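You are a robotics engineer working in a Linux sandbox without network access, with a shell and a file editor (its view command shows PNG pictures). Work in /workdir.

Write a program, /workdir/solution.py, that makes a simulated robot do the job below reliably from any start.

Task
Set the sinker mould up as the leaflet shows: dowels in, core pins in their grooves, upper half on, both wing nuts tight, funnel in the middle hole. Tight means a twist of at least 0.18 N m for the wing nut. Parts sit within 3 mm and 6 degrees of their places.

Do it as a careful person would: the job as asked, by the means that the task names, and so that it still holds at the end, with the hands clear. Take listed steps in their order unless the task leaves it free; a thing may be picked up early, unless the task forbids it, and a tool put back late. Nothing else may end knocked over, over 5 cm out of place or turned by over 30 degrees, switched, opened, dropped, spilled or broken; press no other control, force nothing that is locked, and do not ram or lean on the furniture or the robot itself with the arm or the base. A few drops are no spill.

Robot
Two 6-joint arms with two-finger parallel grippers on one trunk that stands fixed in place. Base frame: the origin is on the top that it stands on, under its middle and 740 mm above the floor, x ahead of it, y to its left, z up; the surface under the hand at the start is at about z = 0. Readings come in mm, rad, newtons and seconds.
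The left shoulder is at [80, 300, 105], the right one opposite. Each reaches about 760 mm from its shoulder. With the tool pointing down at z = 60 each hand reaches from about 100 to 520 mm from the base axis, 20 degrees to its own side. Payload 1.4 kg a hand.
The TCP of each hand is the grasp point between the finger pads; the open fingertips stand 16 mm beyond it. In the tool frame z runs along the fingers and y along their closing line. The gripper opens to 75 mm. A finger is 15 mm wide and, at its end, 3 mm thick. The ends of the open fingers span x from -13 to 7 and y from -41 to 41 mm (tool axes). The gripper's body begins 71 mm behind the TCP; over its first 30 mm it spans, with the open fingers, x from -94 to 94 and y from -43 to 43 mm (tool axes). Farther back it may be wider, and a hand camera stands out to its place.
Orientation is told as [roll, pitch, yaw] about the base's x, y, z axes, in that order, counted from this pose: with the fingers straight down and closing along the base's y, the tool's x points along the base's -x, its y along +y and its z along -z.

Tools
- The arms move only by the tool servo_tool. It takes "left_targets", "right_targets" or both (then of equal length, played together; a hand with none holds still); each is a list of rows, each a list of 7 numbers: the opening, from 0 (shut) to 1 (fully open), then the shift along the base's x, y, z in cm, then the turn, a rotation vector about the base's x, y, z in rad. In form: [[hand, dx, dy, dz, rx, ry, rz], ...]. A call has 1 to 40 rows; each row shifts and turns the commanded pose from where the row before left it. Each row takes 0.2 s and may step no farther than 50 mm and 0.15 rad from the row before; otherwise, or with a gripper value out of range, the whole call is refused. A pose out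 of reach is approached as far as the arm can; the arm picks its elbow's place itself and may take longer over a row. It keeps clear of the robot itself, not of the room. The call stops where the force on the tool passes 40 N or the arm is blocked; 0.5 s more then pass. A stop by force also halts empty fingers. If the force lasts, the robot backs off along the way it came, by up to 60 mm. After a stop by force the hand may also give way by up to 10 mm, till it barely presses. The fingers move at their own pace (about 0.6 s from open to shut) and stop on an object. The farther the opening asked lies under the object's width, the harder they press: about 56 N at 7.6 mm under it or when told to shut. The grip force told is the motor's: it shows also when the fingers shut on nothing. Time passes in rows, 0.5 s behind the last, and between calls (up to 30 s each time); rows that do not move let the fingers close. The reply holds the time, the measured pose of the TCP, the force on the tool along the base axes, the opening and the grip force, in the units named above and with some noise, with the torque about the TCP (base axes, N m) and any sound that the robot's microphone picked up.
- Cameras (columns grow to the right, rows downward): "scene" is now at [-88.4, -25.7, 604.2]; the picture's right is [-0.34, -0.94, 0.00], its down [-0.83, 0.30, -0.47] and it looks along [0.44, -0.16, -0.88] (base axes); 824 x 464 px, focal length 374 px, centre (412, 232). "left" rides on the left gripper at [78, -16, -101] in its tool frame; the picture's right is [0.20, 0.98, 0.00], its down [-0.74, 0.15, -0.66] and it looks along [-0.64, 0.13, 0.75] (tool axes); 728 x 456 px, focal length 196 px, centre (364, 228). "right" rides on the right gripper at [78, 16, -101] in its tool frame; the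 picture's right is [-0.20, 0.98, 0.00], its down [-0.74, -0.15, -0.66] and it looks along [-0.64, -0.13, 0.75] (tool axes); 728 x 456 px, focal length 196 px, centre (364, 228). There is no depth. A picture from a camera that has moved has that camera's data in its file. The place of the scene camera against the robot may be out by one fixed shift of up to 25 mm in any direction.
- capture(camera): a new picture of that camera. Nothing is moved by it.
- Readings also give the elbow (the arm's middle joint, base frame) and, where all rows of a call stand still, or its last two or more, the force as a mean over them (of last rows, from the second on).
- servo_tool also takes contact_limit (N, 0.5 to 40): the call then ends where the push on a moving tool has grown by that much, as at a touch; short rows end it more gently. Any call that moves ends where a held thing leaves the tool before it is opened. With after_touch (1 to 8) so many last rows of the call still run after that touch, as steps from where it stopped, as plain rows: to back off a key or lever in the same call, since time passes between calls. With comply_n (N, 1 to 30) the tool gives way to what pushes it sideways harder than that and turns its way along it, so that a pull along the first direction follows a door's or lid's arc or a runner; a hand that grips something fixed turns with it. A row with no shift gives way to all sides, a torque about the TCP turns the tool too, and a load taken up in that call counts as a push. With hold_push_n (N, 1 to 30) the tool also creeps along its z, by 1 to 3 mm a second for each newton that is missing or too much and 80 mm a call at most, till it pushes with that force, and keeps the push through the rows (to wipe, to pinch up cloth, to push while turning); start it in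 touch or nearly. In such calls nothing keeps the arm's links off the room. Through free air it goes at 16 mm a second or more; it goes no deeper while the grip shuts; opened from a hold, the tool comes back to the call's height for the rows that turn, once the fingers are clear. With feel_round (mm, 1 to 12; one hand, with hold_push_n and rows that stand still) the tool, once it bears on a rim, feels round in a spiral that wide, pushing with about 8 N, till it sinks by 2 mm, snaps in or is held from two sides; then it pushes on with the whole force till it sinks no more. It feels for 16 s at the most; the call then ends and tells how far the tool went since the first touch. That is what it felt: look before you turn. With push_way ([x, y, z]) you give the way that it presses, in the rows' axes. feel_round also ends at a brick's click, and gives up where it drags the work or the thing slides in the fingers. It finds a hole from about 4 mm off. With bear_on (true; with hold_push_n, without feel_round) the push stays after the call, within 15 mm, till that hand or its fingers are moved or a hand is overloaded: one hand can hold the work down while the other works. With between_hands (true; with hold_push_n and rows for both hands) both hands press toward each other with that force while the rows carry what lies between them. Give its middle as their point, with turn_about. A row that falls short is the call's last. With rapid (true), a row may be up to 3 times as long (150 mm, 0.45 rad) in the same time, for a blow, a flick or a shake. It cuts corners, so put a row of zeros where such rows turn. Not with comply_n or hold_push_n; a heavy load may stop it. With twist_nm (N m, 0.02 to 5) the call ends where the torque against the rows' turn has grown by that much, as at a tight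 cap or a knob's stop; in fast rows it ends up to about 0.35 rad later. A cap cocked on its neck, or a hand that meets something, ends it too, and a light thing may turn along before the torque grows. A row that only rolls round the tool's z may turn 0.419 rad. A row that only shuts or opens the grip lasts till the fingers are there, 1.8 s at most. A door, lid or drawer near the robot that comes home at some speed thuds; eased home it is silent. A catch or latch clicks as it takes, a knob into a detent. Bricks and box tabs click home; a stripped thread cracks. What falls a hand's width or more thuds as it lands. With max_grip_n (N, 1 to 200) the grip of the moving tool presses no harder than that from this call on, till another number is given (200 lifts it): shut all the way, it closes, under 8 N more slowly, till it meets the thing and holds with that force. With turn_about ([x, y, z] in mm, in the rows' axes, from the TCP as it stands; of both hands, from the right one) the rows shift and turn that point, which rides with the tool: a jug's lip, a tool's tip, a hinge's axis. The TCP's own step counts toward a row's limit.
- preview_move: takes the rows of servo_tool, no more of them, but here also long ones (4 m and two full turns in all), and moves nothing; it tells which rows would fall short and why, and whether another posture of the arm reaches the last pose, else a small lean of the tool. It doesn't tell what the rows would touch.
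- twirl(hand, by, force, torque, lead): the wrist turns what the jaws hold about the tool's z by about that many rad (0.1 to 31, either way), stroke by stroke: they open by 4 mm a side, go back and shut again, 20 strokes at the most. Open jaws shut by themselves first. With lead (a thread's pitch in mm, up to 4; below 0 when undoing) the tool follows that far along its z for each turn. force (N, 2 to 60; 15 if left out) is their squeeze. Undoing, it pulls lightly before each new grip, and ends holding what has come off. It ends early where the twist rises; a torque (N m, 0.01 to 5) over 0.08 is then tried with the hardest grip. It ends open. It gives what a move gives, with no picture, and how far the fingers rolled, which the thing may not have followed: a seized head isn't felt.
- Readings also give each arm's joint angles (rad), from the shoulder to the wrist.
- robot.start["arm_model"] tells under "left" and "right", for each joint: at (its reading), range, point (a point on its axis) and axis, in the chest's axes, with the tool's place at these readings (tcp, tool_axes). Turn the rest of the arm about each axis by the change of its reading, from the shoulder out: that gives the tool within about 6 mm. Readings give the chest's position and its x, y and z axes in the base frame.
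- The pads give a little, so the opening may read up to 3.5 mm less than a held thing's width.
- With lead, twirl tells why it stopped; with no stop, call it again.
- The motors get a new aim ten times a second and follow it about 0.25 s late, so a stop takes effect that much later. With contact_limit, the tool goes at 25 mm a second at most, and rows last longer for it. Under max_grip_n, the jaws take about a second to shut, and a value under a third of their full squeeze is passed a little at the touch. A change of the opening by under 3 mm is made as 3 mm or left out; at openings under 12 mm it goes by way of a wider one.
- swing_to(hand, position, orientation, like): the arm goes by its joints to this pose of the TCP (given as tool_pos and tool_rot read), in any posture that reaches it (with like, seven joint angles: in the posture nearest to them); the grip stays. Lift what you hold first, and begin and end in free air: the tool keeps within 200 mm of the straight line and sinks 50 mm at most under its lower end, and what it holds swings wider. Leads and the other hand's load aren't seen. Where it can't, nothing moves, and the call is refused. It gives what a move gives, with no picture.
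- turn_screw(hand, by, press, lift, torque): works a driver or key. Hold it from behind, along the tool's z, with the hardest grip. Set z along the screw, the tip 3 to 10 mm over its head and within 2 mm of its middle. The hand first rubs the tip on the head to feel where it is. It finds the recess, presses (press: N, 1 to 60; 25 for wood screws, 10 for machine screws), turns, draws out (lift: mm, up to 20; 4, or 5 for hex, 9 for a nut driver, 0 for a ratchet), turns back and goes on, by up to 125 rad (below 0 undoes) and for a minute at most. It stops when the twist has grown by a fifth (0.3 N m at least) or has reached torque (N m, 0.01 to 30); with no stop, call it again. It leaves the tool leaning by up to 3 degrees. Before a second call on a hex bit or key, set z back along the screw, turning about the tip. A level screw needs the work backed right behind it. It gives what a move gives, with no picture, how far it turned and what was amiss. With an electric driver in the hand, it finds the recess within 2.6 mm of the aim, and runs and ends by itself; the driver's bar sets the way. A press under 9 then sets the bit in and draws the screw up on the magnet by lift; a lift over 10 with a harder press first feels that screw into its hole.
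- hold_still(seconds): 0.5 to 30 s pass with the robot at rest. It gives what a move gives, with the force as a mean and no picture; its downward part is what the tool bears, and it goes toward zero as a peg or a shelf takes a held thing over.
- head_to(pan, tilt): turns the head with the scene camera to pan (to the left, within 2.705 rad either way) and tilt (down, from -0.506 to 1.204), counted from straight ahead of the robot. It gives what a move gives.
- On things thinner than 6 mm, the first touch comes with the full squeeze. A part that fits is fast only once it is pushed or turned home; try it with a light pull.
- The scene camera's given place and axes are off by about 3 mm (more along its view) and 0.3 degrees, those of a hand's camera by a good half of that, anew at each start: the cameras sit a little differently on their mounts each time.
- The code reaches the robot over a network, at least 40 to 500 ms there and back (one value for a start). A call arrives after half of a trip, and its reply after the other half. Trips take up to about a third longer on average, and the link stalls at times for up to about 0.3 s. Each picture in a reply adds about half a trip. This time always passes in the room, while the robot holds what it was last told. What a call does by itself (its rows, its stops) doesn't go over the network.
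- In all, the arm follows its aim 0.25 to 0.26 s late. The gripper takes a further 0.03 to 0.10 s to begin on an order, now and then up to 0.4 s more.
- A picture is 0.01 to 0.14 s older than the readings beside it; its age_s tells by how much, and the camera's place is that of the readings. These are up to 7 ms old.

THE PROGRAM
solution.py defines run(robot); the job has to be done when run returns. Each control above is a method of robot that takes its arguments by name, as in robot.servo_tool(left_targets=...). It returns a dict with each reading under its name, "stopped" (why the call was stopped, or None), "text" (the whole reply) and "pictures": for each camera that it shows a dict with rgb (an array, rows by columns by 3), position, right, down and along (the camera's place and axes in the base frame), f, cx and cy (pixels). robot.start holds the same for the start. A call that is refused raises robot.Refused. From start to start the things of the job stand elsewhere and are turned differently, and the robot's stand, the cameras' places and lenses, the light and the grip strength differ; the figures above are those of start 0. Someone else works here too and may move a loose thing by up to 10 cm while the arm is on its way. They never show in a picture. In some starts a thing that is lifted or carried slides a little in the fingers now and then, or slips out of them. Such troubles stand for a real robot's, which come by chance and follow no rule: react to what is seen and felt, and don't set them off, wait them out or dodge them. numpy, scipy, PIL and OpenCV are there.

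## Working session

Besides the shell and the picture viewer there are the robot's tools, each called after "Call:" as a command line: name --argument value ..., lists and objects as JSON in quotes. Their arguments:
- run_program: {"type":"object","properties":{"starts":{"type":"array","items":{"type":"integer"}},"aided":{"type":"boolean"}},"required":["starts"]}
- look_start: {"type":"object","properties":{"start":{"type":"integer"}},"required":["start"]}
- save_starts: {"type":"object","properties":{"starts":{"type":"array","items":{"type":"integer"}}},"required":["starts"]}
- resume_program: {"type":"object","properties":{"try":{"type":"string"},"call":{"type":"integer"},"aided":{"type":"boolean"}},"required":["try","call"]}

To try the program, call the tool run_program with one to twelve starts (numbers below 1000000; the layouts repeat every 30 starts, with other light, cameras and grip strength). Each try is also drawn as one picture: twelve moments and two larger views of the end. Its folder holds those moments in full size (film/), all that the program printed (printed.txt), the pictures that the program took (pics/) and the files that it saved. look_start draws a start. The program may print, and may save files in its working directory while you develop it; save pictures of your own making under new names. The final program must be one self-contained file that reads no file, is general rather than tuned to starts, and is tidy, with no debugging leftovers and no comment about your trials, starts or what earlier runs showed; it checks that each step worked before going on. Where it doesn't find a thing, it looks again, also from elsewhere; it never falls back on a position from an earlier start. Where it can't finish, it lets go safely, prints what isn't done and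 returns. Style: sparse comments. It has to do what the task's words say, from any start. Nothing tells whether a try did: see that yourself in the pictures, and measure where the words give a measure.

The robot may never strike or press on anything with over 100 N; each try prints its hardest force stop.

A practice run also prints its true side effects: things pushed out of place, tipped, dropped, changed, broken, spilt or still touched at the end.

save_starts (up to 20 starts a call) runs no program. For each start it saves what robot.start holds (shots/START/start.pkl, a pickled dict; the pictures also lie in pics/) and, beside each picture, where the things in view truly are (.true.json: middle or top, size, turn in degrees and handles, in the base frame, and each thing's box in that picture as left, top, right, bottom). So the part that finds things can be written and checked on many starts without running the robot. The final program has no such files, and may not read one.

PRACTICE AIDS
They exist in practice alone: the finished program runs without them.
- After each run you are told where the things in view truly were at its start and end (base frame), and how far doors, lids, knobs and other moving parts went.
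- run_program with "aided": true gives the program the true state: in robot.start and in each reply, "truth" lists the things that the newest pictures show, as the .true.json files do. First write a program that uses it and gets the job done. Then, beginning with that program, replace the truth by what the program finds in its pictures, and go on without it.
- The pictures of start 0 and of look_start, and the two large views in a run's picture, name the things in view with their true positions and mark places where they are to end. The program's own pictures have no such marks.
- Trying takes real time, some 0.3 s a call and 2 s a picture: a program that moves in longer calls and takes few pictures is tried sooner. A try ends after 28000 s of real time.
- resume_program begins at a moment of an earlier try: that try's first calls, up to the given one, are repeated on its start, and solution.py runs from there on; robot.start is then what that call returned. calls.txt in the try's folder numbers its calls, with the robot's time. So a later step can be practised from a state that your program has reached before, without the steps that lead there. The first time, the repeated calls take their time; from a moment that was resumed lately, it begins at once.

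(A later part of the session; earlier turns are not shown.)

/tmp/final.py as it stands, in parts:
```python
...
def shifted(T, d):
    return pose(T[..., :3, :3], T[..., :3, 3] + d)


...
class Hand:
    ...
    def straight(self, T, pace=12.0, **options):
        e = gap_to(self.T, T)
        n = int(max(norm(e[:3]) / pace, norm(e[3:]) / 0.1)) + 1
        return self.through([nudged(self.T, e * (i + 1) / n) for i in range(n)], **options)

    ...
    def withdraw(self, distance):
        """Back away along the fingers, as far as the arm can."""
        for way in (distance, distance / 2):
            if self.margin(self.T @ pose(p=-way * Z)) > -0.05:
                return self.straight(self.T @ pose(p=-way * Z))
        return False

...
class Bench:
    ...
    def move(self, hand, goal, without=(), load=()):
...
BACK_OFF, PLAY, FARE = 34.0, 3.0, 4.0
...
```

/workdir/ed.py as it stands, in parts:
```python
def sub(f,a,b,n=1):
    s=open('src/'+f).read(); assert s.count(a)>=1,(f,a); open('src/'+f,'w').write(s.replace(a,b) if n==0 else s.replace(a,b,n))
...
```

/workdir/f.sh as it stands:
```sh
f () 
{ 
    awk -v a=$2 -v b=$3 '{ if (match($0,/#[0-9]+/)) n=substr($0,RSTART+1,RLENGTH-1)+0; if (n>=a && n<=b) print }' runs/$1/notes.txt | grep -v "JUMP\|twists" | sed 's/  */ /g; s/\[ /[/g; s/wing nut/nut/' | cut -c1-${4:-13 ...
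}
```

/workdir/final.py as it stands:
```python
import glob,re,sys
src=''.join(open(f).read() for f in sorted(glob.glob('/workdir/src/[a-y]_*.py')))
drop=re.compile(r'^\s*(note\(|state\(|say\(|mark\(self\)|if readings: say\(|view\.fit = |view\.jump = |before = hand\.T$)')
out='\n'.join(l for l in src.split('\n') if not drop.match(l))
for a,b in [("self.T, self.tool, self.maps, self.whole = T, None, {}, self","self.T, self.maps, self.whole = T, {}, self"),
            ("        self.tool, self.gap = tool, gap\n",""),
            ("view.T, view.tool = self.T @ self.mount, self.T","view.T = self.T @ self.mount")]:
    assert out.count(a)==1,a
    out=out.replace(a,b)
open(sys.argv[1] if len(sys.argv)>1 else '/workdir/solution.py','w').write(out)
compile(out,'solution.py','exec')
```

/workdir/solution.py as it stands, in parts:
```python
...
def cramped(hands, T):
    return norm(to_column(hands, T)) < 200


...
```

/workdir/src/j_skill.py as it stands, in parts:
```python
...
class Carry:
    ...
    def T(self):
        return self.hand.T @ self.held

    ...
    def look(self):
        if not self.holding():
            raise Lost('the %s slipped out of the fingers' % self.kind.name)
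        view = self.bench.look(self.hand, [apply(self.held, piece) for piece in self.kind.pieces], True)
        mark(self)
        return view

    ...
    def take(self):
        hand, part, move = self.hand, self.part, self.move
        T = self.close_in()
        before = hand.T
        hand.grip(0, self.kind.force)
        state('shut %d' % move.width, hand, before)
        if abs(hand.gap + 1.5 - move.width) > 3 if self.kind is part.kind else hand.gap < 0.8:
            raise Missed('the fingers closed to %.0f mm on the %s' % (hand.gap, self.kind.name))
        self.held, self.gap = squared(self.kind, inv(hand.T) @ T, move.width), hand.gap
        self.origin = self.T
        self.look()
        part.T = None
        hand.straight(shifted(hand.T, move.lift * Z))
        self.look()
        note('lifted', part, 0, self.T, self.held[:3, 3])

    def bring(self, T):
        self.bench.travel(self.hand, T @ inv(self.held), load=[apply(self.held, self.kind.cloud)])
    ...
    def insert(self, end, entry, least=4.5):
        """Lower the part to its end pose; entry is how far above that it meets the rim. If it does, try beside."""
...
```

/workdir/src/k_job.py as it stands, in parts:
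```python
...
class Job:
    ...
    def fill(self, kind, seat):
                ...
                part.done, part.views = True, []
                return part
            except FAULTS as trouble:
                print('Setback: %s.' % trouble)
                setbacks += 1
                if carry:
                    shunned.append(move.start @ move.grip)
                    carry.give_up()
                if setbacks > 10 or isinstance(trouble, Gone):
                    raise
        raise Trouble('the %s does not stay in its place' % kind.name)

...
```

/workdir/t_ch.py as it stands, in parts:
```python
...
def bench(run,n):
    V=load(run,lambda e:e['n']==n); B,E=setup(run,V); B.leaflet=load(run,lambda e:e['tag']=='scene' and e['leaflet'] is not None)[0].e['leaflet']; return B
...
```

```bash
cd /workdir && cat src/f_hand.py src/i_eyes.py
```

```text
# ---------------------------------------------------------------- the arms

def as_rows(steps, opening):
    return [[float(x) for x in (opening, *(e[:3] / 10), *e[3:])] for e in steps]


def to_column(hands, T):
    """The level way from a pose to the nearer arm's column."""
    return min(((hand.foot() - T[:3, 3]) * (1, 1, 0) for hand in hands), key=norm)


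def cramped(hands, T):
    return norm(to_column(hands, T)) < 200


class Hand:
    """One arm. Poses are true poses in the board's frame; the hand camera keeps the readings honest."""

    SIGMA = np.r_[15, 15, 5, 0.02, 0.02, 0.03, [0.04] * 6, [0.005] * 6, 0.003, 0.003, 0.015, 0.03]

    def __init__(self, robot, side, base):
        self.robot, self.side, self.base = robot, side, base
        start = robot.start
        chest = pose(Rotation.from_matrix(np.array(start['chest axes']).T).as_matrix(), start['chest position'])
        self.chain = Chain(start['arm_model'][side], chest)
        self.take(start)
        self.opening, self.gains, self.parked = 1.0, np.ones(3), False
        self.told_mount = inv(self.read) @ camera_pose(start['pictures'][side])
        self.mount = self.told_mount
        self.errors, self.sightings = np.zeros(22), []
        self.fix, self.fix_q = np.zeros(6), self.q
        self.frame = base

    def take(self, reply):
        self.reply = reply
        R = Rotation.from_euler('xyz', reply[self.side + '_tool_rot']).as_matrix() @ DOWN
        self.read = pose(R, reply[self.side + '_tool_pos'])
        self.q = self.chain.ik(self.read)
        self.gap = reply[self.side + '_finger_gap']
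        self.force = np.array(reply.get(self.side + '_mean force', reply[self.side + '_contact_force']))
        self.torque = np.array(reply[self.side + '_torque'])

    # ---- from readings to the true pose

    def error_terms(self, q):
        """How each joint's error depends on the unknowns: offset, scale and sag."""
        upper, fore, tip = q[1], q[1] + q[2] - 0.24, q[1] + q[2] + q[3] - np.pi / 2
        hand = np.cos(tip) * np.sin(q[4])
        sag = np.zeros((6, 4))
        sag[1:5] = np.diag([5 * np.sin(upper) + 4 * np.sin(fore), 4 * np.sin(fore), hand + 0.5 * np.sin(tip),
                            np.sin(tip) * np.cos(q[4])])
        return np.c_[np.eye(6), np.diag(q - (0.5, 0.4, 1.5, 1.2, 1.57, 0)), sag]

    def model(self, q):
        return self.frame @ self.chain.fk(q + self.error_terms(q) @ self.errors[6:])

    def local_fix(self, q):
        return self.fix * np.exp(-np.sum((q - self.fix_q) ** 2) / 0.5)

    def pose_at(self, q):
        return nudged(self.model(q), self.local_fix(q))

    @property
    def T(self):
        return self.pose_at(self.q)

    def solve(self, T):
        """Joint readings that put the tool truly at T."""
        q = self.rough(T)
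        for _ in range(3):
            q = self.chain.ik(inv(self.frame) @ nudged(T, -self.local_fix(q))) - self.error_terms(q) @ self.errors[6:]
        return q

    def rough(self, T):
        """The same to a few millimetres, for many poses at once."""
        return self.chain.ik(inv(self.frame) @ T) - self.errors[6:12]

    def rough_pose(self, q):
        return self.frame @ self.chain.fk(q + self.errors[6:12])

    def margin(self, T):
        return self.chain.margin(self.rough(T))

    def learn(self, q, T, info, loaded):
        """Take in a sighting of the true tool pose, known with the given information. Gives its doubt in mm."""
        spread = np.linalg.inv(info + np.diag([1e-3] * 3 + [10] * 3))
        loose = np.diag([0.5] * 3 + [0.0025] * 3) ** 2
        if not loaded:
            self.sightings = self.sightings[-45:] + [(q, T, np.linalg.inv(spread + loose))]
            for _ in range(3):
                H, g = np.diag(self.SIGMA ** -2.0), -self.errors / self.SIGMA ** 2
                for qk, Tk, W in self.sightings:
                    terms, M = self.error_terms(qk), self.model(qk)
                    arm = np.kron(np.eye(2), self.frame[:3, :3]) @ self.chain.jacobian(qk + terms @ self.errors[6:])
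                    foot = np.eye(6)
                    foot[:3, 3:] = np.cross(np.eye(3), M[:3, 3] - self.foot()).T
                    J, r = np.c_[foot, arm @ terms], gap_to(M, Tk)
                    W = W / (1 + r @ W @ r / 30) if len(self.sightings) > 4 else W
                    H, g = H + J.T @ W @ J, g + J.T @ W @ r
                self.errors = self.errors + np.linalg.solve(H, g)
                self.frame = nudged(pose(p=self.foot()), self.errors[:6]) @ pose(p=-self.foot()) @ self.base
        loose = loose * (50 if loaded else 4)
        self.fix, self.fix_q = loose @ np.linalg.solve(loose + spread, gap_to(self.model(q), T)), q
        return np.sqrt(np.trace(spread[:3, :3]))

    def foot(self):
        return apply(self.base, self.chain.point[0])

    def outline(self):
        """Convex pieces that enclose the arm, for leaving it out of the head's pictures."""
        links = self.chain.links(self.q)
        joints = [apply(self.base @ L, p) for L, p in zip(links, [*self.chain.point[:4], self.chain.wrist])]
        joints = [joints[0] * (1, 1, 0), *joints[1:], apply(self.T, (-44, 0, -100))]
        ball = lathe((38, -38), (54, 0), (38, 38), n=10)
        cloud = apply(self.T, hand_cloud(self.gap))
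        return [np.vstack([a + ball, b + ball]) for a, b in zip(joints, joints[1:])] + [cloud]

    def find_mount(self, pictures):
        """Place the camera on the hand by the outline of the open fingers."""
        found = []
        for picture, gap in pictures:
            view = View(picture, self.told_mount)
            good, seen, _ = register(view, finger_edges(gap), (), (2.5, 0.002), (8, 5, 3, 2, 1.5))
            if good > 0.6 * seen:
                found.append(gap_to(self.told_mount, view.T))
        if found:
            self.mount = nudged(self.told_mount, np.median(found, axis=0))

    def look(self, marks, cover=(), loaded=False):
        """Take a picture and place it against the board's edges; cover lists what the hand carries."""
        edges, boxes, mat = marks
        view = View(self.robot.capture(camera=self.side)['pictures'][self.side], self.T @ self.mount)
        view.hide_hand(self.T, self.gap)
        bare, guess = view.hidden.copy(), view.T
        for piece in cover:
            view.fill(view.hidden, apply(self.T, piece))
        view.hidden = cv2.dilate(view.hidden, np.ones((3, 3), np.uint8))
        edges = edges[unit(guess[:3, 3] - edges.point)[:, 2] > 0.22]
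        good, seen, H = register(view, edges, boxes, (4, 0.02), (6, 4, 2.5, 1.5))
        if len(self.sightings) < 3 or (seen > 100 and good < 0.5 * seen):
            first, view.T = (view.T, good, seen, H), guess
            good, seen, H = search(view, edges, boxes, *((18, 0.05) if not self.sightings else (5, 0.025)))
            if good <= first[1] * (1.15 if self.sightings else 1):
                view.T, good, seen, H = first
        view.fit = good, seen
        T, view.doubt = view.T @ inv(self.mount), 2.0
        jump = norm(gap_to(self.T, T)[:3]) * (len(self.sightings) > 3)
        if good >= 25 and good >= seen * np.interp(jump, (1.5, 5), (0.5, 0.8)):
            lever = np.eye(6)
            lever[:3, 3:] = np.cross(np.eye(3), view.T[:3, 3] - T[:3, 3]).T
            view.doubt = min(self.learn(self.q, T, lever.T @ H @ lever, loaded), 2.0)
        view.T, view.tool = self.T @ self.mount, self.T
        view.jump = gap_to(guess @ inv(self.mount), self.T)
        self.gains = view.balance(mat[~blocked(view.T[:3, 3], mat, boxes)], self.gains)
        view.hidden = bare
        return view

    # ---- moving

    def clears(self, path, opening):
        """Whether the arm keeps clear of the robot itself on its way through these joint readings."""
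        poses = self.chain.fk(np.vstack([self.q] + [np.linspace(a, b, 7)[1:] for a, b in zip([self.q] + path, path)]))
        rows = as_rows(gap_to(poses[:-1], poses[1:]), opening)
        try:
            return 'fall short' not in self.robot.preview_move(**{self.side + '_targets': rows})['text']
        except self.robot.Refused:
            return False

    def send(self, steps, **options):
        rows = as_rows(steps, self.opening)
        for k in range(0, len(rows), 40):
            try:
                self.take(self.robot.servo_tool(**{self.side + '_targets': rows[k:k + 40]}, **options))
            except self.robot.Refused as refusal:
                raise Trouble('a move was refused: %s' % refusal)
            if self.reply['stopped']:
                return False
        return True

    def follow(self, path, pace=30.0, turn=0.13, rest=0, **options):
        """Make the steps that lead from the first of these joint readings through the others."""
        steps, last = [], self.chain.fk(path[0])
        for a, b in zip(path, path[1:]):
            n = 1
            while True:
                poses = np.array([last, *self.chain.fk(np.linspace(a, b, n + 1)[1:])])
                leg = gap_to(poses[:-1], poses[1:])
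                excess = max(norm(leg[:, :3]).max() / pace, norm(leg[:, 3:]).max() / turn)
                if excess <= 1:
                    break
                n = max(n + 1, int(n * excess))
            steps, last = steps + list(leg), poses[-1]
        return self.send(steps + [np.zeros(6)] * rest, **options)

    def through(self, poses, start=None, **options):
        """Move through true poses. Given a start, the steps count from there and leave any offset from it as it is."""
        path = [self.solve(T) for T in poses]
        if self.chain.margin(np.array(path)).min() < -0.1:
            raise NoWay('a move leaves the reach of the %s arm' % self.side)
        return self.follow([self.q if start is None else self.solve(start)] + path, 45.0, 0.148, **options)

    def straight(self, T, pace=12.0, **options):
        e = gap_to(self.T, T)
        n = int(max(norm(e[:3]) / pace, norm(e[3:]) / 0.1)) + 1
        return self.through([nudged(self.T, e * (i + 1) / n) for i in range(n)], **options)

    def glide(self, T, way, run=9.0, across=0.8, rounds=2):
        """Come to T along a way in short steps, which keeps the slack in the joints on one side."""
        for _ in range(rounds):
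            self.straight(shifted(T, -run * way))
            for left in (0.6 * run, 0.3 * run, 0):
                e = gap_to(self.T, shifted(T, -left * way))
                self.straight(nudged(self.T, 0.75 * e + 0.25 * np.r_[e[:3] @ way * way, 0, 0, 0]))
            miss = T[:3, 3] - self.T[:3, 3]
            if norm(miss - miss @ way * way) < across:
                break

    def sink(self, depth, **options):
        """Go straight down, without correcting anything."""
        n = int(abs(depth) / 3) + 1
        return self.send([np.r_[-depth / n * self.frame[2, :3], 0, 0, 0]] * n + [np.zeros(6)] * 2, **options)

    def withdraw(self, distance):
        """Back away along the fingers, as far as the arm can."""
        for way in (distance, distance / 2):
            if self.margin(self.T @ pose(p=-way * Z)) > -0.05:
                return self.straight(self.T @ pose(p=-way * Z))
        return False

    def grip(self, gap, force=None):
        self.opening = float(np.clip(gap / 75, 0, 1))
        self.send([np.zeros(6)] * 2, **({'max_grip_n': force} if force else {}))


# ---------------------------------------------------------------- finding the parts and keeping track of them

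FIRST_LOOKS = [(-40, 130, -0.6), (-60, 70, -1.7), (-60, 150, 0.6), (90, 130, 0), (60, 60, -0.9),
               (-40, -130, 0.6), (-60, -70, 1.7), (-60, -150, -0.6), (-130, -230, 0), (30, -260, 0), (110, -110, 0.6)]
MORE_LOOKS = [(x, y, turn) for x in (-170, -50, 70, 150) for y in (-340, -230, -120, 0, 120, 230, 340)
              for turn in (-0.8, 0.8)]


class Lost(Trouble):
    pass


class Missed(Trouble):
    pass


class Gone(Trouble):
    pass


def differs(kind, A, B):
    turn = norm(rotvec(A @ kind.alike @ inv(B))).min()
    return norm((A - B)[:3, 3]) > 3 or turn > 0.3


class Eyes:
    def __init__(self, bench):
        self.bench = bench

    def glance(self, point, distance, heading=None, earlier=()):
        """A picture of the point by whichever hand is better placed, or None."""
        bench = self.bench
        for hand in sorted(bench.hands, key=lambda hand: norm(hand.foot() - point) - 80 * (not hand.parked)):
            T = bench.viewpoint(hand, point, distance, heading, earlier)
            if T is not None:
                try:
                    hand.opening = 1.0
                    bench.travel(hand, T)
                except Trouble:
                    continue
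                return bench.look(hand)
        return None

    def candidates(self, kind, views):
        """Poses of parts of this kind that are not yet known, best first."""
        solids, relief, found = self.bench.backdrop(), self.bench.relief(), []
        cells = grid(np.arange(-270, 330, 3), np.arange(-450, 450, 3), [0])
        unexplained = [masked(view, kind, solids) for view in views]
        for spot in hot_spots(unexplained, kind, relief, cells, len(SEATS[kind]) + 4):
            centre = spot + (relief.height(spot) + 12) * Z
            near = sorted((view for view in views if view.shows(centre)),
                          key=lambda view: norm(view.T[:3, 3] - centre) / view.f)[:3]
            if near and centre[2] < 110:
                found.append(locate([masked(view, kind, solids, centre) for view in near], kind, spot, relief))
        found = sorted((row for row in found if row[0] > 0.3), key=lambda row: -row[0])
        return [T for k, (_, T) in enumerate(found) if all(norm(T[:3, 3] - S[:3, 3]) > 11 for _, S in found[:k])]

    def clear_views(self, part, views):
        solids = self.bench.backdrop([part])
        return [masked(view, part.kind, solids, part.mark) for view in views]

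    def place(self, part, spot, likely):
        """The score and pose that suit the part's views best. A pin in the closed mould can only slide lengthwise."""
        views = self.clear_views(part, part.views)
        if part.groove is None:
            return locate(views, part.kind, spot, self.bench.relief([part]), likely)
        T = max((fit(views, PIN, shifted(part.groove, -out * X), NEAR) for out in range(0, 25, 3)),
                key=lambda T: agreement(views, PIN, T))
        return agreement(views, PIN, T), shifted(part.groove, (T - part.groove)[0, 3] * X)

    def examine(self, part):
        """Look at a part closely from two sides and place it anew. False if it isn't there."""
        part.views, score, spot, likely = [], 0, part.mark, [part.T]
        for _ in range(3):
            view = self.glance(part.mark, 45, None, part.views)
            if view is None or not view.shows(part.mark):
                continue
            part.views.append(view)
            score, T = self.place(part, spot, likely)
            note('examine', part, score, T)
            if score > 0.4:
                spot = apply(T, part.kind.mark)
            if len(part.views) > 1 and not 0.3 < score < 0.68:
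                break
        if len(part.views) < 2 or score < part.kind.sure:
            return False
        part.T = T
        return True

    def refresh(self, part, view):
        """Refine a part's pose with one more picture; it must still be there. No doubt is raised twice."""
        kind, views = part.kind, self.clear_views(part, part.views[-2:] + [view])
        T = fit(views, kind, part.T, (2, 2, 0.5, 0.02, 0.02, 0.1))
        last = agreement(views[-1:], kind, T)
        note('refresh', part, last, T)
        grazing = unit(view.T[:3, 3] - part.place)[2] < 0.4
        if last < (0.12 if grazing else 0.3) or norm(T[:3, 3] - part.place) > 4:
            if part.doubted is not None and not differs(kind, part.doubted, part.T):
                return
            part.doubted = part.T
            raise Lost('the %s is not where it was' % kind.name)
        part.T = T
        if last < 0.7 and not grazing:
            score, other = locate(views, kind, part.mark, self.bench.relief([part]))
            if score > agreement(views, kind, T) + 0.08 and differs(kind, T, other):
                part.T = other
                raise Lost('the %s does not lie as it seemed to' % kind.name)

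    def apparent(self, part, view):
        """How far the part seems shifted in this picture, as far as that may be believed."""
        T = fit(self.clear_views(part, [view]), part.kind, part.T, (1.5, 1.5, 1.5, 0.01, 0.01, 0.01))
        doubt = max(view.doubt, 1.2 * (part.kind is NUT))
        return (T[:3, 3] - part.place) * doubt ** 2 / (doubt ** 2 + 0.4)

    def confirm(self, part, views):
        """Whether the views show the part just where it was last seen; a covered pin, well in its groove."""
        views = self.clear_views(part, views)
        T = fit(views, part.kind, part.T, NEAR)
        note('confirm', part, agreement(views, part.kind, T), T, (T[:3, 3] - part.place).round(1))
        off = (T - part.T)[:3, 3] * (1, 1, 0.6) if part.groove is None else (T - part.groove)[:3, 3] * (0.6, 0.3, 0.2)
        return agreement(views, part.kind, T) > part.kind.sure and norm(off) < 1.2

    def find_again(self, part):
        self.bench.parts.remove(part)
        if not self.search(part.kind, part.place):
            raise Gone('the %s cannot be found' % part.kind.name)
        self.bench.parts[-1].handled = part.handled

    def adopt(self, kind, views):
        """Add what the views show of the missing parts of a kind, where a close look bears it out."""
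        bench = self.bench
        for T in self.candidates(kind, views)[:len(SEATS[kind]) + 2]:
            if len(bench.every(kind)) < len(SEATS[kind]):
                bench.parts.append(Part(kind, T))
                if not self.examine(bench.parts[-1]):
                    bench.parts.pop()
        return len(bench.every(kind)) == len(SEATS[kind])

    def search(self, kind, near=vec(0, -200, 0)):
        """Look round from well above, first near the given place, till all parts of the kind are known."""
        looks = sorted(MORE_LOOKS, key=lambda look: norm(vec(*look[:2]) - near[:2]))
        looks = [(*near[:2], -0.8), (*near[:2], 0.8)] + looks[::2] + looks[1::2]
        self.bench.clearance = 42
        for k in range(0, len(looks), 3):
            views = [self.glance(vec(x, y, 0), 125, heading) for x, y, heading in looks[k:k + 3]]
            found = self.adopt(kind, [view for view in views if view is not None] + [self.bench.overview()])
            if found:
                break
        self.bench.clearance = CLEARANCE
        return found

    def survey(self):
        bench = self.bench
        bench.find_leaflet(bench.overview())
        for hand in bench.hands:
            pictures = [bench.robot.capture(camera=hand.side)['pictures'][hand.side] for _ in range(2)]
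            hand.find_mount([(picture, hand.gap) for picture in pictures])
        bench.parts = [Part(kind, T) for kind, poses in STORED.items() for T in poses]
        views = [self.glance(vec(x, y, 0), 125, heading) for x, y, heading in FIRST_LOOKS]
        bench.find_feet()
        views = [view for view in views if view is not None] + [bench.overview()]
        for kind in (FUNNEL, NUT, DOWEL):
            if not self.adopt(kind, views):
                self.search(kind)
```

```bash
cd /workdir && . ./f.sh; f 050_start361 330 760 170 | grep -v "PREVIEW\|REACH\|SHORT" | head -90; ls runs | tail -40 | tr '\n' ' '
```

```text
#332 examine upper half 0.92 [-60.4 0.1 61.4] t1 | err [-0.4 1.1 0.4] t0
#334 examine upper half 0.91 [-60.5 -0.2 61.4] t1 | err [-0.5 0.8 0.4] t0
#337 examine nut 0.81 [-163.7 -195.5 7.8] t90 | err [0.3 -0.5 -0.2] t90
#340 examine nut 0.81 [-164. -195.7 7.8] t90 | err [0. -0.7 -0.2] t90
PLAN nut 22.9 left 16.0 -169,-189,26 y0 p0 r-12 -> 121,338,28 y57 p0 r-12 False
#360 refresh nut 0.83 [-163.7 -195.4 7.3] t89 | err [0.3 -0.4 -0.7] t90
#366 at grip 6.2 miss [0.2 0.4 1.2] shift [0.8 -0.5 -0.8] roll 16
#367 shut 16 l [-5.5 -0. -0.4 0.1 1.5 -0.4] F [-0.1 -0.4 0.5] M [0.01 0.05 -0.02] gap 0.5
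Setback: the fingers closed to 0 mm on the nut.
#375 examine nut 0.10 [-160.3 -205.3 10.5] t0 | err [3.7 2.7 2.5] t90
#378 examine nut 0.37 [-160.9 -203. 18.1] t8 | err [3.1 5. 10.1] t90
#381 examine nut 0.35 [-161. -204.6 10.5] t0 | err [3. 3.4 2.5] t90
#384 examine nut 0.34 [-159.4 -206. 10.5] t0 | err [4.6 2. 2.5] t90
#387 examine nut 0.36 [-160.9 -203.2 18.9] t7 | err [3.1 4.8 10.9] t90
#390 examine nut 0.34 [-161.1 -202.6 19.2] t9 | err [2.9 5.4 11.2] t90
#403 examine nut 0.83 [-163.9 -208.6 7.8] t90 | err [0.1 -0.6 -0.2] t90
#406 examine nut 0.84 [-163.9 -208.7 7.8] t90 | err [0.1 -0.7 -0.2] t90
Setback: the nut was not where it had been.
#410 examine nut 0.84 [-164. -208.7 7.8] t90 | err [0. -0.7 -0.2] t90
#413 examine nut 0.83 [-164. -208.7 7.8] t90 | err [0. -0.7 -0.2] t90
PLAN nut 21.2 left 18.0 -165,-200,26 y179 p0 r12 -> 41,240,41 y-111 p0 r12 False
#432 refresh nut 0.86 [-164. -208.4 7.3] t90 | err [-0. -0.4 -0.7] t90
#438 at grip 24.7 miss [0.6 1.2 -17.1] shift [0.1 0.1 0.2] roll 17
Setback: the hand does not get to the nut.
#513 examine nut 0.70 [-166.7 -211.3 4.2] t91 | err [-2.7 -3.3 -3.8] t90
#588 examine nut 0.80 [-164.2 -208.2 7.8] t90 | err [-0.2 -0.2 -0.2] t90
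PLAN nut 25.1 right 32.0 -159,-206,27 y18 p-15 r-11 -> 60,-234,42 y85 p-14 r-11 False
#625 refresh nut 0.73 [-164.1 -208.2 7.7] t90 | err [-0.1 -0.2 -0.3] t90
#631 at grip 2.4 miss [-0.4 0. -0.7] shift [0.1 0.2 -0.4] roll 18
 #632 servo_tool STOP stopped in row 2 (right hand): the held thing left the tool; the commanded pose is now the measured one []
#632 shut 32 r [-0.9 -1.3 2.7 -0. 0.2 0.6] F [0.5 1.1 1.8] M [-0.03 0.12 0.05] gap 0.0
Setback: the fingers closed to 0 mm on the nut.
#637 examine nut 0.78 [-172.8 -223.8 7.8] t90 | err [0.2 0.2 -0.2] t90
#640 examine nut 0.79 [-172.7 -224. 7.8] t89 | err [0.3 -0. -0.2] t90
PLAN nut 22.1 left 26.0 -172,-213,27 y11 p15 r-11 -> 119,340,28 y99 p15 r-11 False
Setback: no free way for the left hand.
#660 examine nut 0.84 [-172.7 -223.7 6.8] t122 | err [0.3 0.3 -1.2] t90
#663 examine nut 0.71 [-173. -224.1 7.8] t89 | err [0. -0.1 -0.2] t90
PLAN nut 24.5 left 20.0 -169,-215,27 y-18 p14 r-11 -> 121,343,28 y70 p14 r-11 False
Setback: no free way for the left hand.
#683 examine nut 0.85 [-172.6 -223.7 6.8] t122 | err [0.4 0.3 -1.2] t90
#686 examine nut 0.72 [-173. -224.1 7.8] t89 | err [0. -0.1 -0.2] t90
PLAN nut 25.9 left 28.0 -171,-214,26 y-158 p29 r10 -> 120,341,28 y-70 p29 r10 False
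Setback: no free way for the left hand.
#708 examine nut 0.85 [-172.8 -224. 7.8] t90 | err [0.2 -0. -0.2] t90
#711 examine nut 0.72 [-172.9 -224.2 7.8] t89 | err [0.1 -0.2 -0.2] t90
PLAN nut 26.2 left 24.0 -178,-214,26 y0 p0 r-12 -> 119,334,27 y88 p0 r-12 False
#738 refresh nut 0.83 [-172.6 -223.7 7.4] t89 | err [0.4 0.3 -0.6] t90
#744 at grip 11.2 miss [-0.9 -1.1 -4.6] shift [0.5 -0.1 -0.1] roll -19
#749 at grip 8.8 miss [0.7 -1.2 -1.5] shift [0.5 -0.2 -0.3] roll -19
#750 shut 24 l [0. 0.1 -3.8 0.3 0. 0.1] F [0.2 -2.1 0.6] M [0.06 0.02 -0.02] gap 24.7
#753 lifted nut 0.00 [-172.6 -222.7 21.6] t89 | err [0.4 -0.7 -0.4] t90 [-6.66 -6.37 17.86]
#757 brought nut 0.00 [127.7 341.8 31.6] t89 | err [0.7 0.8 -0.4] t90
041_start245 041_start246 041_start250 041_start261 041_start263 042_start300 042_start301 042_start302 042_start303 042_start304 042_start305 042_start306 045_start301 045_start315 045_start317 045_start320 045_start321 045_start331 045_start333 046_start307 046_start308 046_start309 046_start310 046_start311 046_start312 046_start313 047_start344 047_start345 047_start346 047_start347 047_start348 047_start349 047_start350 048_start348 049_start348 050_start348 050_start361 050_start363 050_start377 050_start378 
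```

```bash
cd /workdir && for d in runs/045_* runs/044_* runs/043_*; do echo == $d; grep "^PLAN wing\|Setback" $d/notes.txt | cut -c1-120; done 2>/dev/null | head -90
```

```text
== runs/045_start301
PLAN wing nut 22.2 left 28.0 -169,-198,28 y14 p0 r-11 -> 129,333,29 y72 p0 r-12 False
Setback: the fingers closed to 0 mm on the wing nut.
PLAN wing nut 20.6 right 32.0 -166,-186,28 y168 p15 r11 -> 79,-101,43 y45 p15 r11 False
Setback: the hand does not get to the wing nut.
PLAN wing nut 21.4 left 18.0 -172,-177,25 y-18 p14 r-11 -> 119,341,26 y38 p14 r-11 False
PLAN wing nut 12.6 left 39 130,334,16 y-86 p-14 r0 -> -65,35,92 y-29 p55 r0 False
Setback: the left hand was stopped: stopped in row 10 (left hand): the held thing left the tool; the commanded pose is n
PLAN wing nut 20.6 left 18.0 109,204,38 y-30 p0 r0 -> 130,344,28 y-33 p0 r0 False
PLAN wing nut 15.8 left 39 125,338,17 y50 p0 r0 -> 128,343,17 y-60 p0 r0 False
PLAN wing nut 12.6 left 39 127,346,17 y121 p-30 r0 -> -66,36,91 y-29 p49 r0 False
PLAN wing nut 4.8 right 39 -63,32,91 y-23 p0 r0 -> -60,-85,105 y-14 p0 r0 True
PLAN wing nut 20.5 right 14.0 106,-230,41 y-15 p0 r0 -> 9,-14,43 y-27 p0 r0 False
Setback: the right hand was stopped: stopped in row 6 (right hand): the held thing left the tool; the commanded pose is 
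Setback: the wing nut was not where it had been.
PLAN wing nut 19.4 right 39 126,-192,31 y27 p15 r0 -> -58,34,88 y60 p15 r0 False
PLAN wing nut 13.3 left 39 -56,37,88 y59 p-22 r0 -> 46,246,35 y-59 p47 r0 False
PLAN wing nut 6.1 left 39 49,244,35 y-51 p0 r0 -> -60,85,105 y-134 p0 r0 True
== runs/045_start315
Setback: the dowel does not go in.
PLAN wing nut 16.2 right 39 139,-10,31 y50 p22 r0 -> 80,-245,39 y-89 p-47 r0 False
PLAN wing nut 5.9 right 39 80,-244,35 y99 p0 r0 -> -60,-85,105 y150 p0 r0 True
PLAN wing nut 27.5 right 16.0 164,-207,31 y75 p15 r0 -> -179,99,32 y-14 p15 r0 False
PLAN wing nut 24.7 left 16.0 -178,100,30 y15 p0 r0 -> 38,98,45 y-123 p0 r0 False
PLAN wing nut 23.8 left 40.0 35,105,32 y-45 p0 r0 -> 47,247,33 y-74 p0 r0 False
PLAN wing nut 20.9 left 39 48,248,29 y-75 p52 r0 -> 50,239,29 y-90 p-7 r0 False
Setback: the left hand was stopped: stopped in row 5 (left hand): the held thing left the tool; the commanded pose is no
PLAN wing nut 23.5 left 39 51,249,29 y-77 p52 r0 -> 50,239,29 y-90 p-7 r0 False
PLAN wing nut 18.4 left 39 50,246,29 y-88 p9 r0 -> -20,340,19 y-60 p-22 r0 False
PLAN wing nut 12.1 left 39 -21,346,17 y118 p-30 r0 -> -24,346,20 y-59 p49 r0 False
Setback: the hand does not get to the wing nut.
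PLAN wing nut 14.4 left 39 -19,344,17 y119 p-7 r0 -> -56,38,90 y-119 p62 r0 False
PLAN wing nut 6.1 left 39 -55,37,91 y-112 p0 r0 -> -60,85,105 y-149 p0 r0 True
== runs/045_start317
PLAN wing nut 17.5 right 39 124,-131,31 y13 p7 r0 -> 70,-236,31 y90 p7 r0 False
PLAN wing nut 11.9 right 39 69,-235,30 y93 p-14 r0 -> 70,-246,35 y90 p55 r0 False
PLAN wing nut 5.2 right 39 70,-241,35 y80 p0 r0 -> -60,-85,105 y165 p0 r0 True
PLAN wing nut 21.5 left 32.0 -147,-271,26 y-105 p30 r0 -> -33,348,27 y-49 p30 r0 False
PLAN wing nut 11.9 left 39 -16,346,16 y40 p-14 r0 -> 46,245,35 y-59 p55 r0 False
PLAN wing nut 5.0 left 39 47,242,35 y-68 p0 r0 -> -60,85,105 y-119 p0 r0 True
== runs/045_start320
PLAN wing nut 18.3 left 18.0 -166,-211,27 y0 p0 r0 -> 35,238,42 y-40 p0 r0 False
Setback: the left hand was stopped: stopped in row 26 (left hand): the held thing left the tool; the commanded pose is n
PLAN wing nut 12.7 left 39 48,243,30 y50 p-14 r0 -> 34,243,35 y-29 p55 r0 False
PLAN wing nut 5.7 left 39 35,242,35 y-21 p0 r0 -> -60,-85,105 y45 p0 r0 True
PLAN wing nut 19.9 right 39 -74,-281,19 y-75 p0 r0 -> 30,-241,33 y120 p0 r0 False
PLAN wing nut 12.5 right 39 35,-244,30 y-62 p-37 r0 -> -63,-38,92 y60 p42 r0 False
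PLAN wing nut 4.5 left 39 -60,-35,92 y53 p0 r0 -> -60,85,105 y-14 p0 r0 True
== runs/045_start321
PLAN wing nut 11.8 right 39 -43,-317,17 y-107 p-30 r0 -> -66,-344,20 y30 p49 r0 False
PLAN wing nut 5.5 right 39 -62,-340,21 y29 p0 r0 -> -60,-85,105 y90 p0 r0 True
PLAN wing nut 22.6 right 18.0 163,23,24 y15 p29 r0 -> -68,-343,27 y48 p29 r0 False
PLAN wing nut 12.9 right 39 -56,-342,16 y-41 p-14 r0 -> 46,-245,35 y60 p55 r0 False
Setback: the right hand was stopped: stopped in row 17 (right hand): the held thing left the tool; the commanded pose is
Setback: the wing nut was not where it had been.
PLAN wing nut 12.4 right 39 -12,-300,17 y-120 p-30 r0 -> -66,-344,20 y30 p49 r0 False
PLAN wing nut 6.6 right 39 -62,-340,21 y37 p0 r0 -> -60,85,105 y-59 p0 r0 True
== runs/045_start331
Setback: the dowel is not where it was.
PLAN wing nut 22.4 right 18.0 -163,-187,26 y165 p0 r12 -> 86,-104,41 y42 p0 r12 False
PLAN wing nut 11.9 right 39 81,-96,31 y89 p-7 r0 -> -59,-39,90 y90 p62 r0 False
PLAN wing nut 4.3 right 39 -58,-36,91 y94 p0 r0 -> -60,-85,105 y-14 p0 r0 True
PLAN wing nut 14.9 right 39 128,-242,30 y84 p-14 r0 -> -63,26,91 y60 p55 r0 False
PLAN wing nut 6.5 left 39 -61,30,91 y49 p0 r0 -> -60,85,105 y-134 p0 r0 True
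== runs/045_start333
PLAN wing nut 19.4 right 14.0 -174,-149,29 y0 p0 r0 -> -24,-347,31 y102 p0 r0 False
PLAN wing nut 12.5 right 39 -14,-334,16 y7 p-14 r0 -> 70,-246,35 y90 p55 r0 False
PLAN wing nut 5.7 right 39 70,-245,35 y82 p0 r0 -> -60,-85,105 y165 p0 r0 True
PLAN wing nut 22.1 left 32.0 -162,-265,22 y-143 p29 r10 -> -28,335,23 y0 p29 r10 False
PLAN wing nut 11.8 left 39 -25,330,16 y-91 p-14 r0 -> 46,245,35 y-59 p55 r0 False
PLAN wing nut 5.0 left 39 46,243,35 y-69 p0 r0 -> -60,85,105 y-119 p0 r0 True
== runs/044_*
== runs/043_*
```

```bash
cd /workdir && cat > /tmp/e.py <<'EOF'
import sys; sys.path.insert(0,'/workdir')
from ed import *
sub('j_skill.py', """        hand.straight(shifted(hand.T, move.lift * Z))
        self.look()
""", """        hand.straight(shifted(hand.T, move.lift * Z))
        if self.T[2, 3] - self.origin[2, 3] < 5 < move.lift and cramped(self.bench.hands, hand.T):
            hand.withdraw(BACK_OFF)
        self.look()
""")
sub('k_job.py', "if setbacks > 10 or", "if setbacks > 18 or")
EOF
python3 /tmp/e.py && python3 final.py && awk 'length>120' solution.py; python3 -c "import solution" && cp solution.py final_v3.py && rm -rf src_v3 && cp -r src src_v3; grep -n "#" solution.py | grep -v "# ----" 
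```

```text
165:# Colour steps (inside minus outside) that mark each kind of edge.
171:# A finger in the tool frame, level by level: z, its thickness, and x of the edge away from the camera.
382:# The casting board's own frame: origin on the table under its middle, x away from the robot, y to the left.
1281:                # The arm halts short of the robot's own body, so it starts anew from a raised posture.
1389:            # Leaning toward the camera, the pads cover too little of the low wing tips.
1878:                # Meeting the rim this early, it has slid down in the fingers.
```

Call:
run_program --starts '[381,382,383,384,385,386,387]'

```text
start 381: the program ran to its end; ended at 1221 s after 783 calls; force stops 0; side effects: none; picture: runs/051_start381/film.png
truly, at the start (base frame, mm): core pin middle [267.0, 110.0, 28.0], turned -90.0 degrees; core pin middle [267.0, 60.0, 28.0], turned -90.0 degrees; core pin middle [382.0, 110.0, 28.0], turned -90.0 degrees; core pin middle [382.0, 60.0, 28.0], turned -90.0 degrees; steel dowel middle [179.0, 41.0, 14.0], turned -125.0 degrees; steel dowel middle [209.0, -335.0, 28.0], turned 99.0 degrees; upper mould half middle [405.0, -100.0, 30.0], turned -90.0 degrees; pouring funnel middle [486.0, -226.0, 33.0], turned -108.0 degrees; wing nut middle [512.0, -79.0, 8.0], turned -128.0 degrees; wing nut middle [298.0, -411.0, 8.0], turned -17.0 degrees; casting board middle [340.0, -100.0, 14.0], turned -90.0 degrees; sinker mould middle [266.0, -100.0, 49.0], turned -90.0 degrees; mould leaflet middle [628.0, -163.0, 133.0], turned -91.0 degrees
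truly, at the end (base frame, mm): core pin middle [258.0, -84.0, 52.0], turned -91.0 degrees; core pin middle [258.0, -150.0, 52.0], turned -90.0 degrees; core pin middle [259.0, -51.0, 52.0], turned -91.0 degrees; core pin middle [258.0, -117.0, 52.0], turned -90.0 degrees; steel dowel middle [296.0, -168.0, 54.0], turned 123.0 degrees; upper mould half middle [279.0, -101.0, 61.0], turned -90.0 degrees; pouring funnel middle [279.0, -100.0, 78.0], turned 72.0 degrees; wing nut middle [280.0, -15.0, 81.0], turned 33.0 degrees; wing nut middle [280.0, -185.0, 81.0], turned -173.0 degrees
Setback: the fingers closed to 0 mm on the wing nut.
The mould is set up.

start 382: the program ran to its end; ended at 1253 s after 770 calls; force stops 0; side effects: none; picture: runs/051_start382/film.png
truly, at the start (base frame, mm): core pin middle [267.0, 210.0, 28.0], turned -90.0 degrees; core pin middle [267.0, 160.0, 28.0], turned -90.0 degrees; core pin middle [382.0, 210.0, 28.0], turned -90.0 degrees; core pin middle [382.0, 160.0, 28.0], turned -90.0 degrees; steel dowel middle [209.0, -139.0, 28.0], turned -100.0 degrees; steel dowel middle [452.0, -256.0, 28.0], turned 40.0 degrees; upper mould half middle [405.0, 0.0, 30.0], turned -90.0 degrees; pouring funnel middle [488.0, -128.0, 33.0], turned 90.0 degrees; wing nut middle [241.0, -280.0, 11.0], turned 163.0 degrees; wing nut middle [330.0, -161.0, 22.0], turned 51.0 degrees; casting board middle [340.0, 0.0, 14.0], turned -90.0 degrees; sinker mould middle [266.0, 0.0, 49.0], turned -90.0 degrees; mould leaflet middle [625.0, -6.0, 133.0], turned -89.0 degrees
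truly, at the end (base frame, mm): core pin middle [259.0, 17.0, 52.0], turned -90.0 degrees; core pin middle [259.0, -49.0, 52.0], turned -90.0 degrees; core pin middle [259.0, 50.0, 52.0], turned -90.0 degrees; core pin middle [258.0, -16.0, 52.0], turned -90.0 degrees; steel dowel middle [264.0, 68.0, 54.0], turned 46.0 degrees; upper mould half middle [279.0, 1.0, 61.0], turned -90.0 degrees; pouring funnel middle [279.0, 1.0, 78.0], turned 49.0 degrees; wing nut middle [280.0, 85.0, 81.0], turned 116.0 degrees; wing nut middle [280.0, -85.0, 81.0], turned -152.0 degrees
The mould is set up.

start 383: the program ran to its end; ended at 1394 s after 975 calls; force stops 0; side effects: none; picture: runs/051_start383/film.png
truly, at the start (base frame, mm): core pin middle [267.0, 210.0, 28.0], turned -90.0 degrees; core pin middle [267.0, 160.0, 28.0], turned -90.0 degrees; core pin middle [382.0, 210.0, 28.0], turned -90.0 degrees; core pin middle [382.0, 160.0, 28.0], turned -90.0 degrees; steel dowel middle [210.0, -177.0, 28.0], turned -174.0 degrees; steel dowel middle [408.0, -279.0, 14.0], turned 94.0 degrees; upper mould half middle [405.0, 0.0, 30.0], turned -90.0 degrees; pouring funnel middle [168.0, -198.0, 19.0], turned 81.0 degrees; wing nut middle [367.0, -219.0, 22.0], turned -94.0 degrees; wing nut middle [268.0, -290.0, 8.0], turned 120.0 degrees; casting board middle [340.0, 0.0, 14.0], turned -90.0 degrees; sinker mould middle [266.0, 0.0, 49.0], turned -90.0 degrees; mould leaflet middle [612.0, -3.0, 133.0], turned -90.0 degrees
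truly, at the end (base frame, mm): core pin middle [258.0, 17.0, 52.0], turned -90.0 degrees; core pin middle [259.0, -49.0, 52.0], turned -90.0 degrees; core pin middle [259.0, 50.0, 52.0], turned -90.0 degrees; core pin middle [259.0, -16.0, 52.0], turned -89.0 degrees; steel dowel middle [264.0, 68.0, 54.0], turned 39.0 degrees; upper mould half middle [279.0, 1.0, 61.0], turned -90.0 degrees; pouring funnel middle [280.0, 1.0, 78.0], turned -77.0 degrees; wing nut middle [280.0, -85.0, 81.0], turned -171.0 degrees; wing nut middle [280.0, 85.0, 81.0], turned -59.0 degrees
Setback: the wing nut slipped out of the fingers.
Setback: the fingers closed to 0 mm on the wing nut.
Setback: the wing nut slipped out of the fingers.
Setback: the wing nut slipped out of the fingers.
Setback: the fingers closed to 0 mm on the wing nut.
Setback: the fingers closed to 0 mm on the wing nut.
The mould is set up.

start 384: the program ran to its end; ended at 1225 s after 843 calls; force stops 0; side effects: none; picture: runs/051_start384/film.png
truly, at the start (base frame, mm): core pin middle [267.0, 210.0, 28.0], turned -90.0 degrees; core pin middle [267.0, 160.0, 28.0], turned -90.0 degrees; core pin middle [382.0, 210.0, 28.0], turned -90.0 degrees; core pin middle [382.0, 160.0, 28.0], turned -90.0 degrees; steel dowel middle [183.0, -224.0, 14.0], turned -148.0 degrees; steel dowel middle [256.0, -308.0, 14.0], turned -114.0 degrees; upper mould half middle [405.0, 0.0, 30.0], turned -90.0 degrees; pouring funnel middle [343.0, -217.0, 33.0], turned -34.0 degrees; wing nut middle [476.0, -161.0, 22.0], turned -42.0 degrees; wing nut middle [409.0, -293.0, 8.0], turned -90.0 degrees; casting board middle [340.0, 0.0, 14.0], turned -90.0 degrees; sinker mould middle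 [266.0, 0.0, 49.0], turned -90.0 degrees; mould leaflet middle [620.0, 0.0, 133.0], turned -90.0 degrees
truly, at the end (base frame, mm): core pin middle [259.0, 17.0, 52.0], turned -90.0 degrees; core pin middle [258.0, -49.0, 52.0], turned -90.0 degrees; core pin middle [259.0, 50.0, 52.0], turned -90.0 degrees; core pin middle [259.0, -16.0, 52.0], turned -91.0 degrees; steel dowel middle [264.0, 68.0, 54.0], turned -153.0 degrees; upper mould half middle [279.0, 1.0, 61.0], turned -90.0 degrees; pouring funnel middle [280.0, 1.0, 78.0], turned 7.0 degrees; wing nut middle [280.0, -85.0, 81.0], turned 23.0 degrees; wing nut middle [280.0, 85.0, 81.0], turned 116.0 degrees
The mould is set up.

start 385: the program ran to its end; ended at 1339 s after 837 calls; force stops 0; side effects: none; picture: runs/051_start385/film.png
truly, at the start (base frame, mm): core pin middle [267.0, 260.0, 28.0], turned -90.0 degrees; core pin middle [267.0, 210.0, 28.0], turned -90.0 degrees; core pin middle [382.0, 260.0, 28.0], turned -90.0 degrees; core pin middle [382.0, 210.0, 28.0], turned -90.0 degrees; steel dowel middle [322.0, -278.0, 14.0], turned 84.0 degrees; steel dowel middle [429.0, -197.0, 28.0], turned -79.0 degrees; upper mould half middle [405.0, 50.0, 30.0], turned -90.0 degrees; pouring funnel middle [170.0, -197.0, 19.0], turned -33.0 degrees; wing nut middle [476.0, 1.0, 22.0], turned -24.0 degrees; wing nut middle [341.0, -223.0, 11.0], turned -133.0 degrees; casting board middle [340.0, 50.0, 14.0], turned -90.0 degrees; sinker mould middle [266.0, 50.0, 49.0], turned -90.0 degrees; mould leaflet middle [618.0, 42.0, 133.0], turned -92.0 degrees
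truly, at the end (base frame, mm): core pin middle [252.0, 66.0, 52.0], turned -90.0 degrees; core pin middle [253.0, 0.0, 52.0], turned -89.0 degrees; core pin middle [259.0, 99.0, 52.0], turned -90.0 degrees; core pin middle [259.0, 34.0, 52.0], turned -90.0 degrees; steel dowel middle [264.0, 118.0, 54.0], turned 106.0 degrees; steel dowel middle [296.0, -18.0, 54.0], turned -72.0 degrees; upper mould half middle [280.0, 50.0, 61.0], turned -90.0 degrees; pouring funnel middle [280.0, 50.0, 78.0], turned 161.0 degrees; wing nut middle [280.0, -35.0, 81.0], turned -155.0 degrees; wing nut middle [280.0, 135.0, 81.0], turned 122.0 degrees
Setback: the upper half slipped out of the fingers.
The mould is set up.

start 386: the program ran to its end; ended at 1216 s after 832 calls; force stops 0; side effects: none; picture: runs/051_start386/film.png
truly, at the start (base frame, mm): core pin middle [267.0, 310.0, 28.0], turned -90.0 degrees; core pin middle [267.0, 260.0, 28.0], turned -90.0 degrees; core pin middle [382.0, 310.0, 28.0], turned -90.0 degrees; core pin middle [382.0, 260.0, 28.0], turned -90.0 degrees; steel dowel middle [413.0, -148.0, 28.0], turned -156.0 degrees; steel dowel middle [464.0, -144.0, 28.0], turned -3.0 degrees; upper mould half middle [405.0, 100.0, 30.0], turned -90.0 degrees; pouring funnel middle [201.0, -81.0, 33.0], turned -74.0 degrees; wing nut middle [193.0, -145.0, 22.0], turned 20.0 degrees; wing nut middle [358.0, -204.0, 8.0], turned 90.0 degrees; casting board middle [340.0, 100.0, 14.0], turned -90.0 degrees; sinker mould middle [266.0, 100.0, 49.0], turned -90.0 degrees; mould leaflet middle [618.0, 57.0, 133.0], turned -93.0 degrees
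truly, at the end (base frame, mm): core pin middle [259.0, 117.0, 52.0], turned -91.0 degrees; core pin middle [259.0, 50.0, 52.0], turned -89.0 degrees; core pin middle [259.0, 149.0, 52.0], turned -90.0 degrees; core pin middle [259.0, 83.0, 52.0], turned -90.0 degrees; steel dowel middle [296.0, 32.0, 54.0], turned -158.0 degrees; steel dowel middle [264.0, 168.0, 54.0], turned -137.0 degrees; upper mould half middle [279.0, 100.0, 61.0], turned -90.0 degrees; pouring funnel middle [280.0, 100.0, 78.0], turned -43.0 degrees; wing nut middle [280.0, 15.0, 81.0], turned -72.0 degrees; wing nut middle [280.0, 185.0, 81.0], turned -46.0 degrees; sinker mould middle [266.0, 100.0, 49.0], turned -90.0 degrees
Setback: the dowel is not where it was.
The mould is set up.

start 387: the program ran to its end; ended at 1596 s after 860 calls; force stops 0; side effects: none; picture: runs/051_start387/film.png
truly, at the start (base frame, mm): core pin middle [267.0, 210.0, 28.0], turned -90.0 degrees; core pin middle [267.0, 160.0, 28.0], turned -90.0 degrees; core pin middle [382.0, 210.0, 28.0], turned -90.0 degrees; core pin middle [382.0, 160.0, 28.0], turned -90.0 degrees; steel dowel middle [194.0, -218.0, 28.0], turned -32.0 degrees; steel dowel middle [156.0, -117.0, 14.0], turned 76.0 degrees; upper mould half middle [405.0, 0.0, 30.0], turned -90.0 degrees; pouring funnel middle [469.0, -208.0, 33.0], turned -5.0 degrees; wing nut middle [383.0, -280.0, 8.0], turned -24.0 degrees; wing nut middle [482.0, -75.0, 22.0], turned -119.0 degrees; casting board middle [340.0, 0.0, 14.0], turned -90.0 degrees; sinker mould middle [266.0, 0.0, 49.0], turned -90.0 degrees; mould leaflet middle [616.0, -4.0, 133.0], turned -90.0 degrees
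truly, at the end (base frame, mm): core pin middle [259.0, 16.0, 52.0], turned -90.0 degrees; core pin middle [259.0, -49.0, 52.0], turned -90.0 degrees; core pin middle [259.0, 50.0, 52.0], turned -90.0 degrees; core pin middle [259.0, -16.0, 52.0], turned -90.0 degrees; steel dowel middle [264.0, 68.0, 54.0], turned -113.0 degrees; upper mould half middle [279.0, 1.0, 61.0], turned -90.0 degrees; pouring funnel middle [279.0, 1.0, 78.0], turned 10.0 degrees; wing nut middle [280.0, 85.0, 81.0], turned 125.0 degrees; wing nut middle [280.0, -85.0, 81.0], turned -153.0 degrees
The mould is set up.
```

View /workdir/runs/051_start385/film.png

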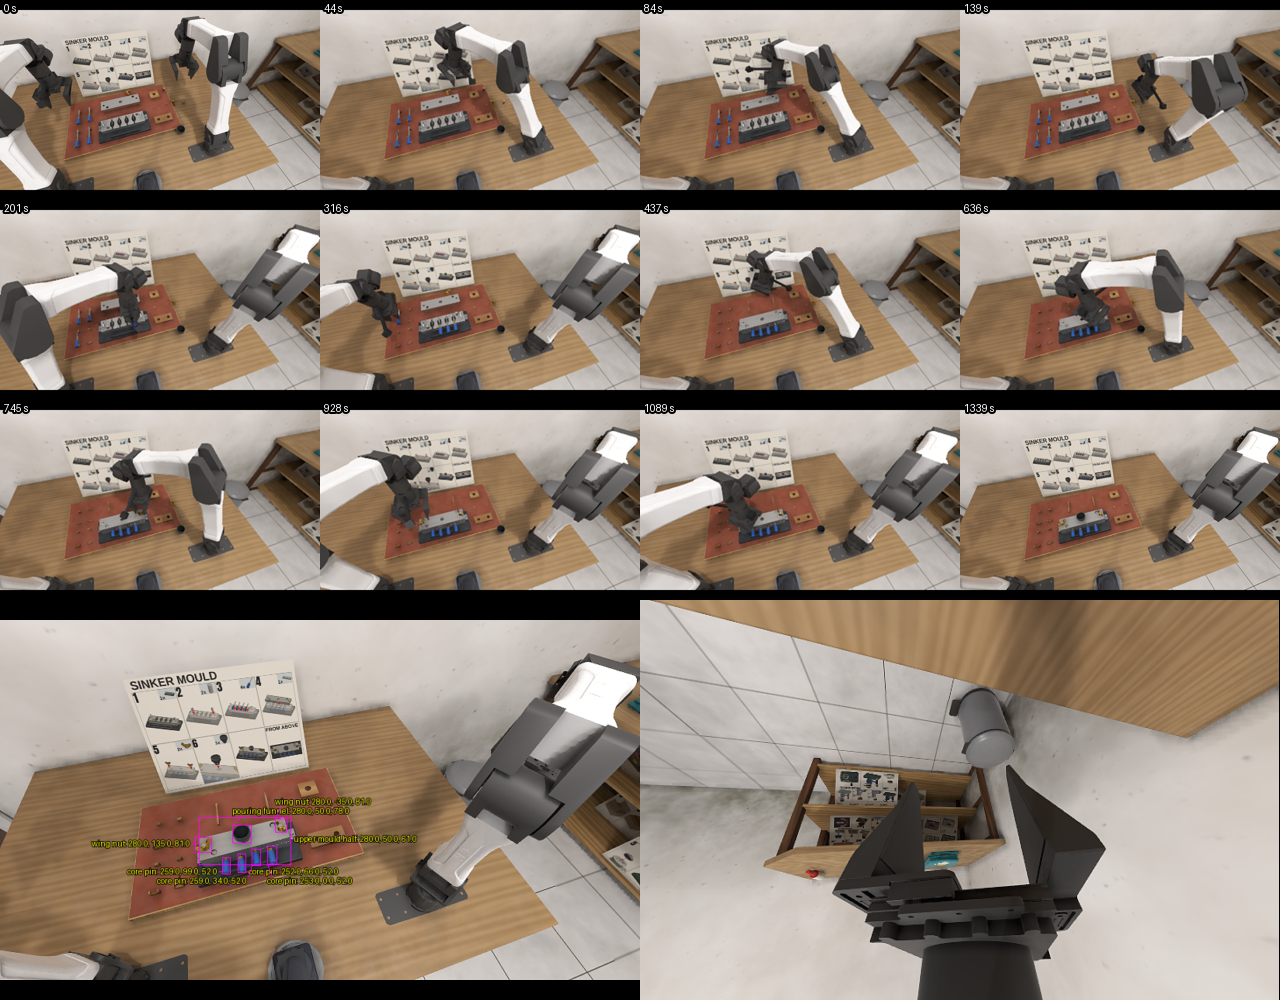

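```bash
cd /workdir; ls runs/051_start385 runs/051_start385/pics | head -30; ls runs/051_start385/pics | wc -l; head -5 runs/051_start385/calls.txt | cut -c1-250; grep -n -i "left the tool\|stopped" runs/051_start385/calls.txt | cut -c1-250
```

```text
runs/051_start385:
calls.txt
film
film.png
pics
printed.txt
solution.py

runs/051_start385/pics:
000_left.json
000_left.png
000_right.json
000_right.png
000_scene.json
000_scene.png
001_scene.json
001_scene.png
002_scene.json
002_scene.png
003_right.json
003_right.png
004_right.json
004_right.png
005_left.json
005_left.png
006_left.json
006_left.png
010_left.json
010_left.png
012_left.json
418
1 0.1 s capture
2 2.1 s capture
3 2.9 s capture
4 3.1 s capture
5 3.4 s capture
```

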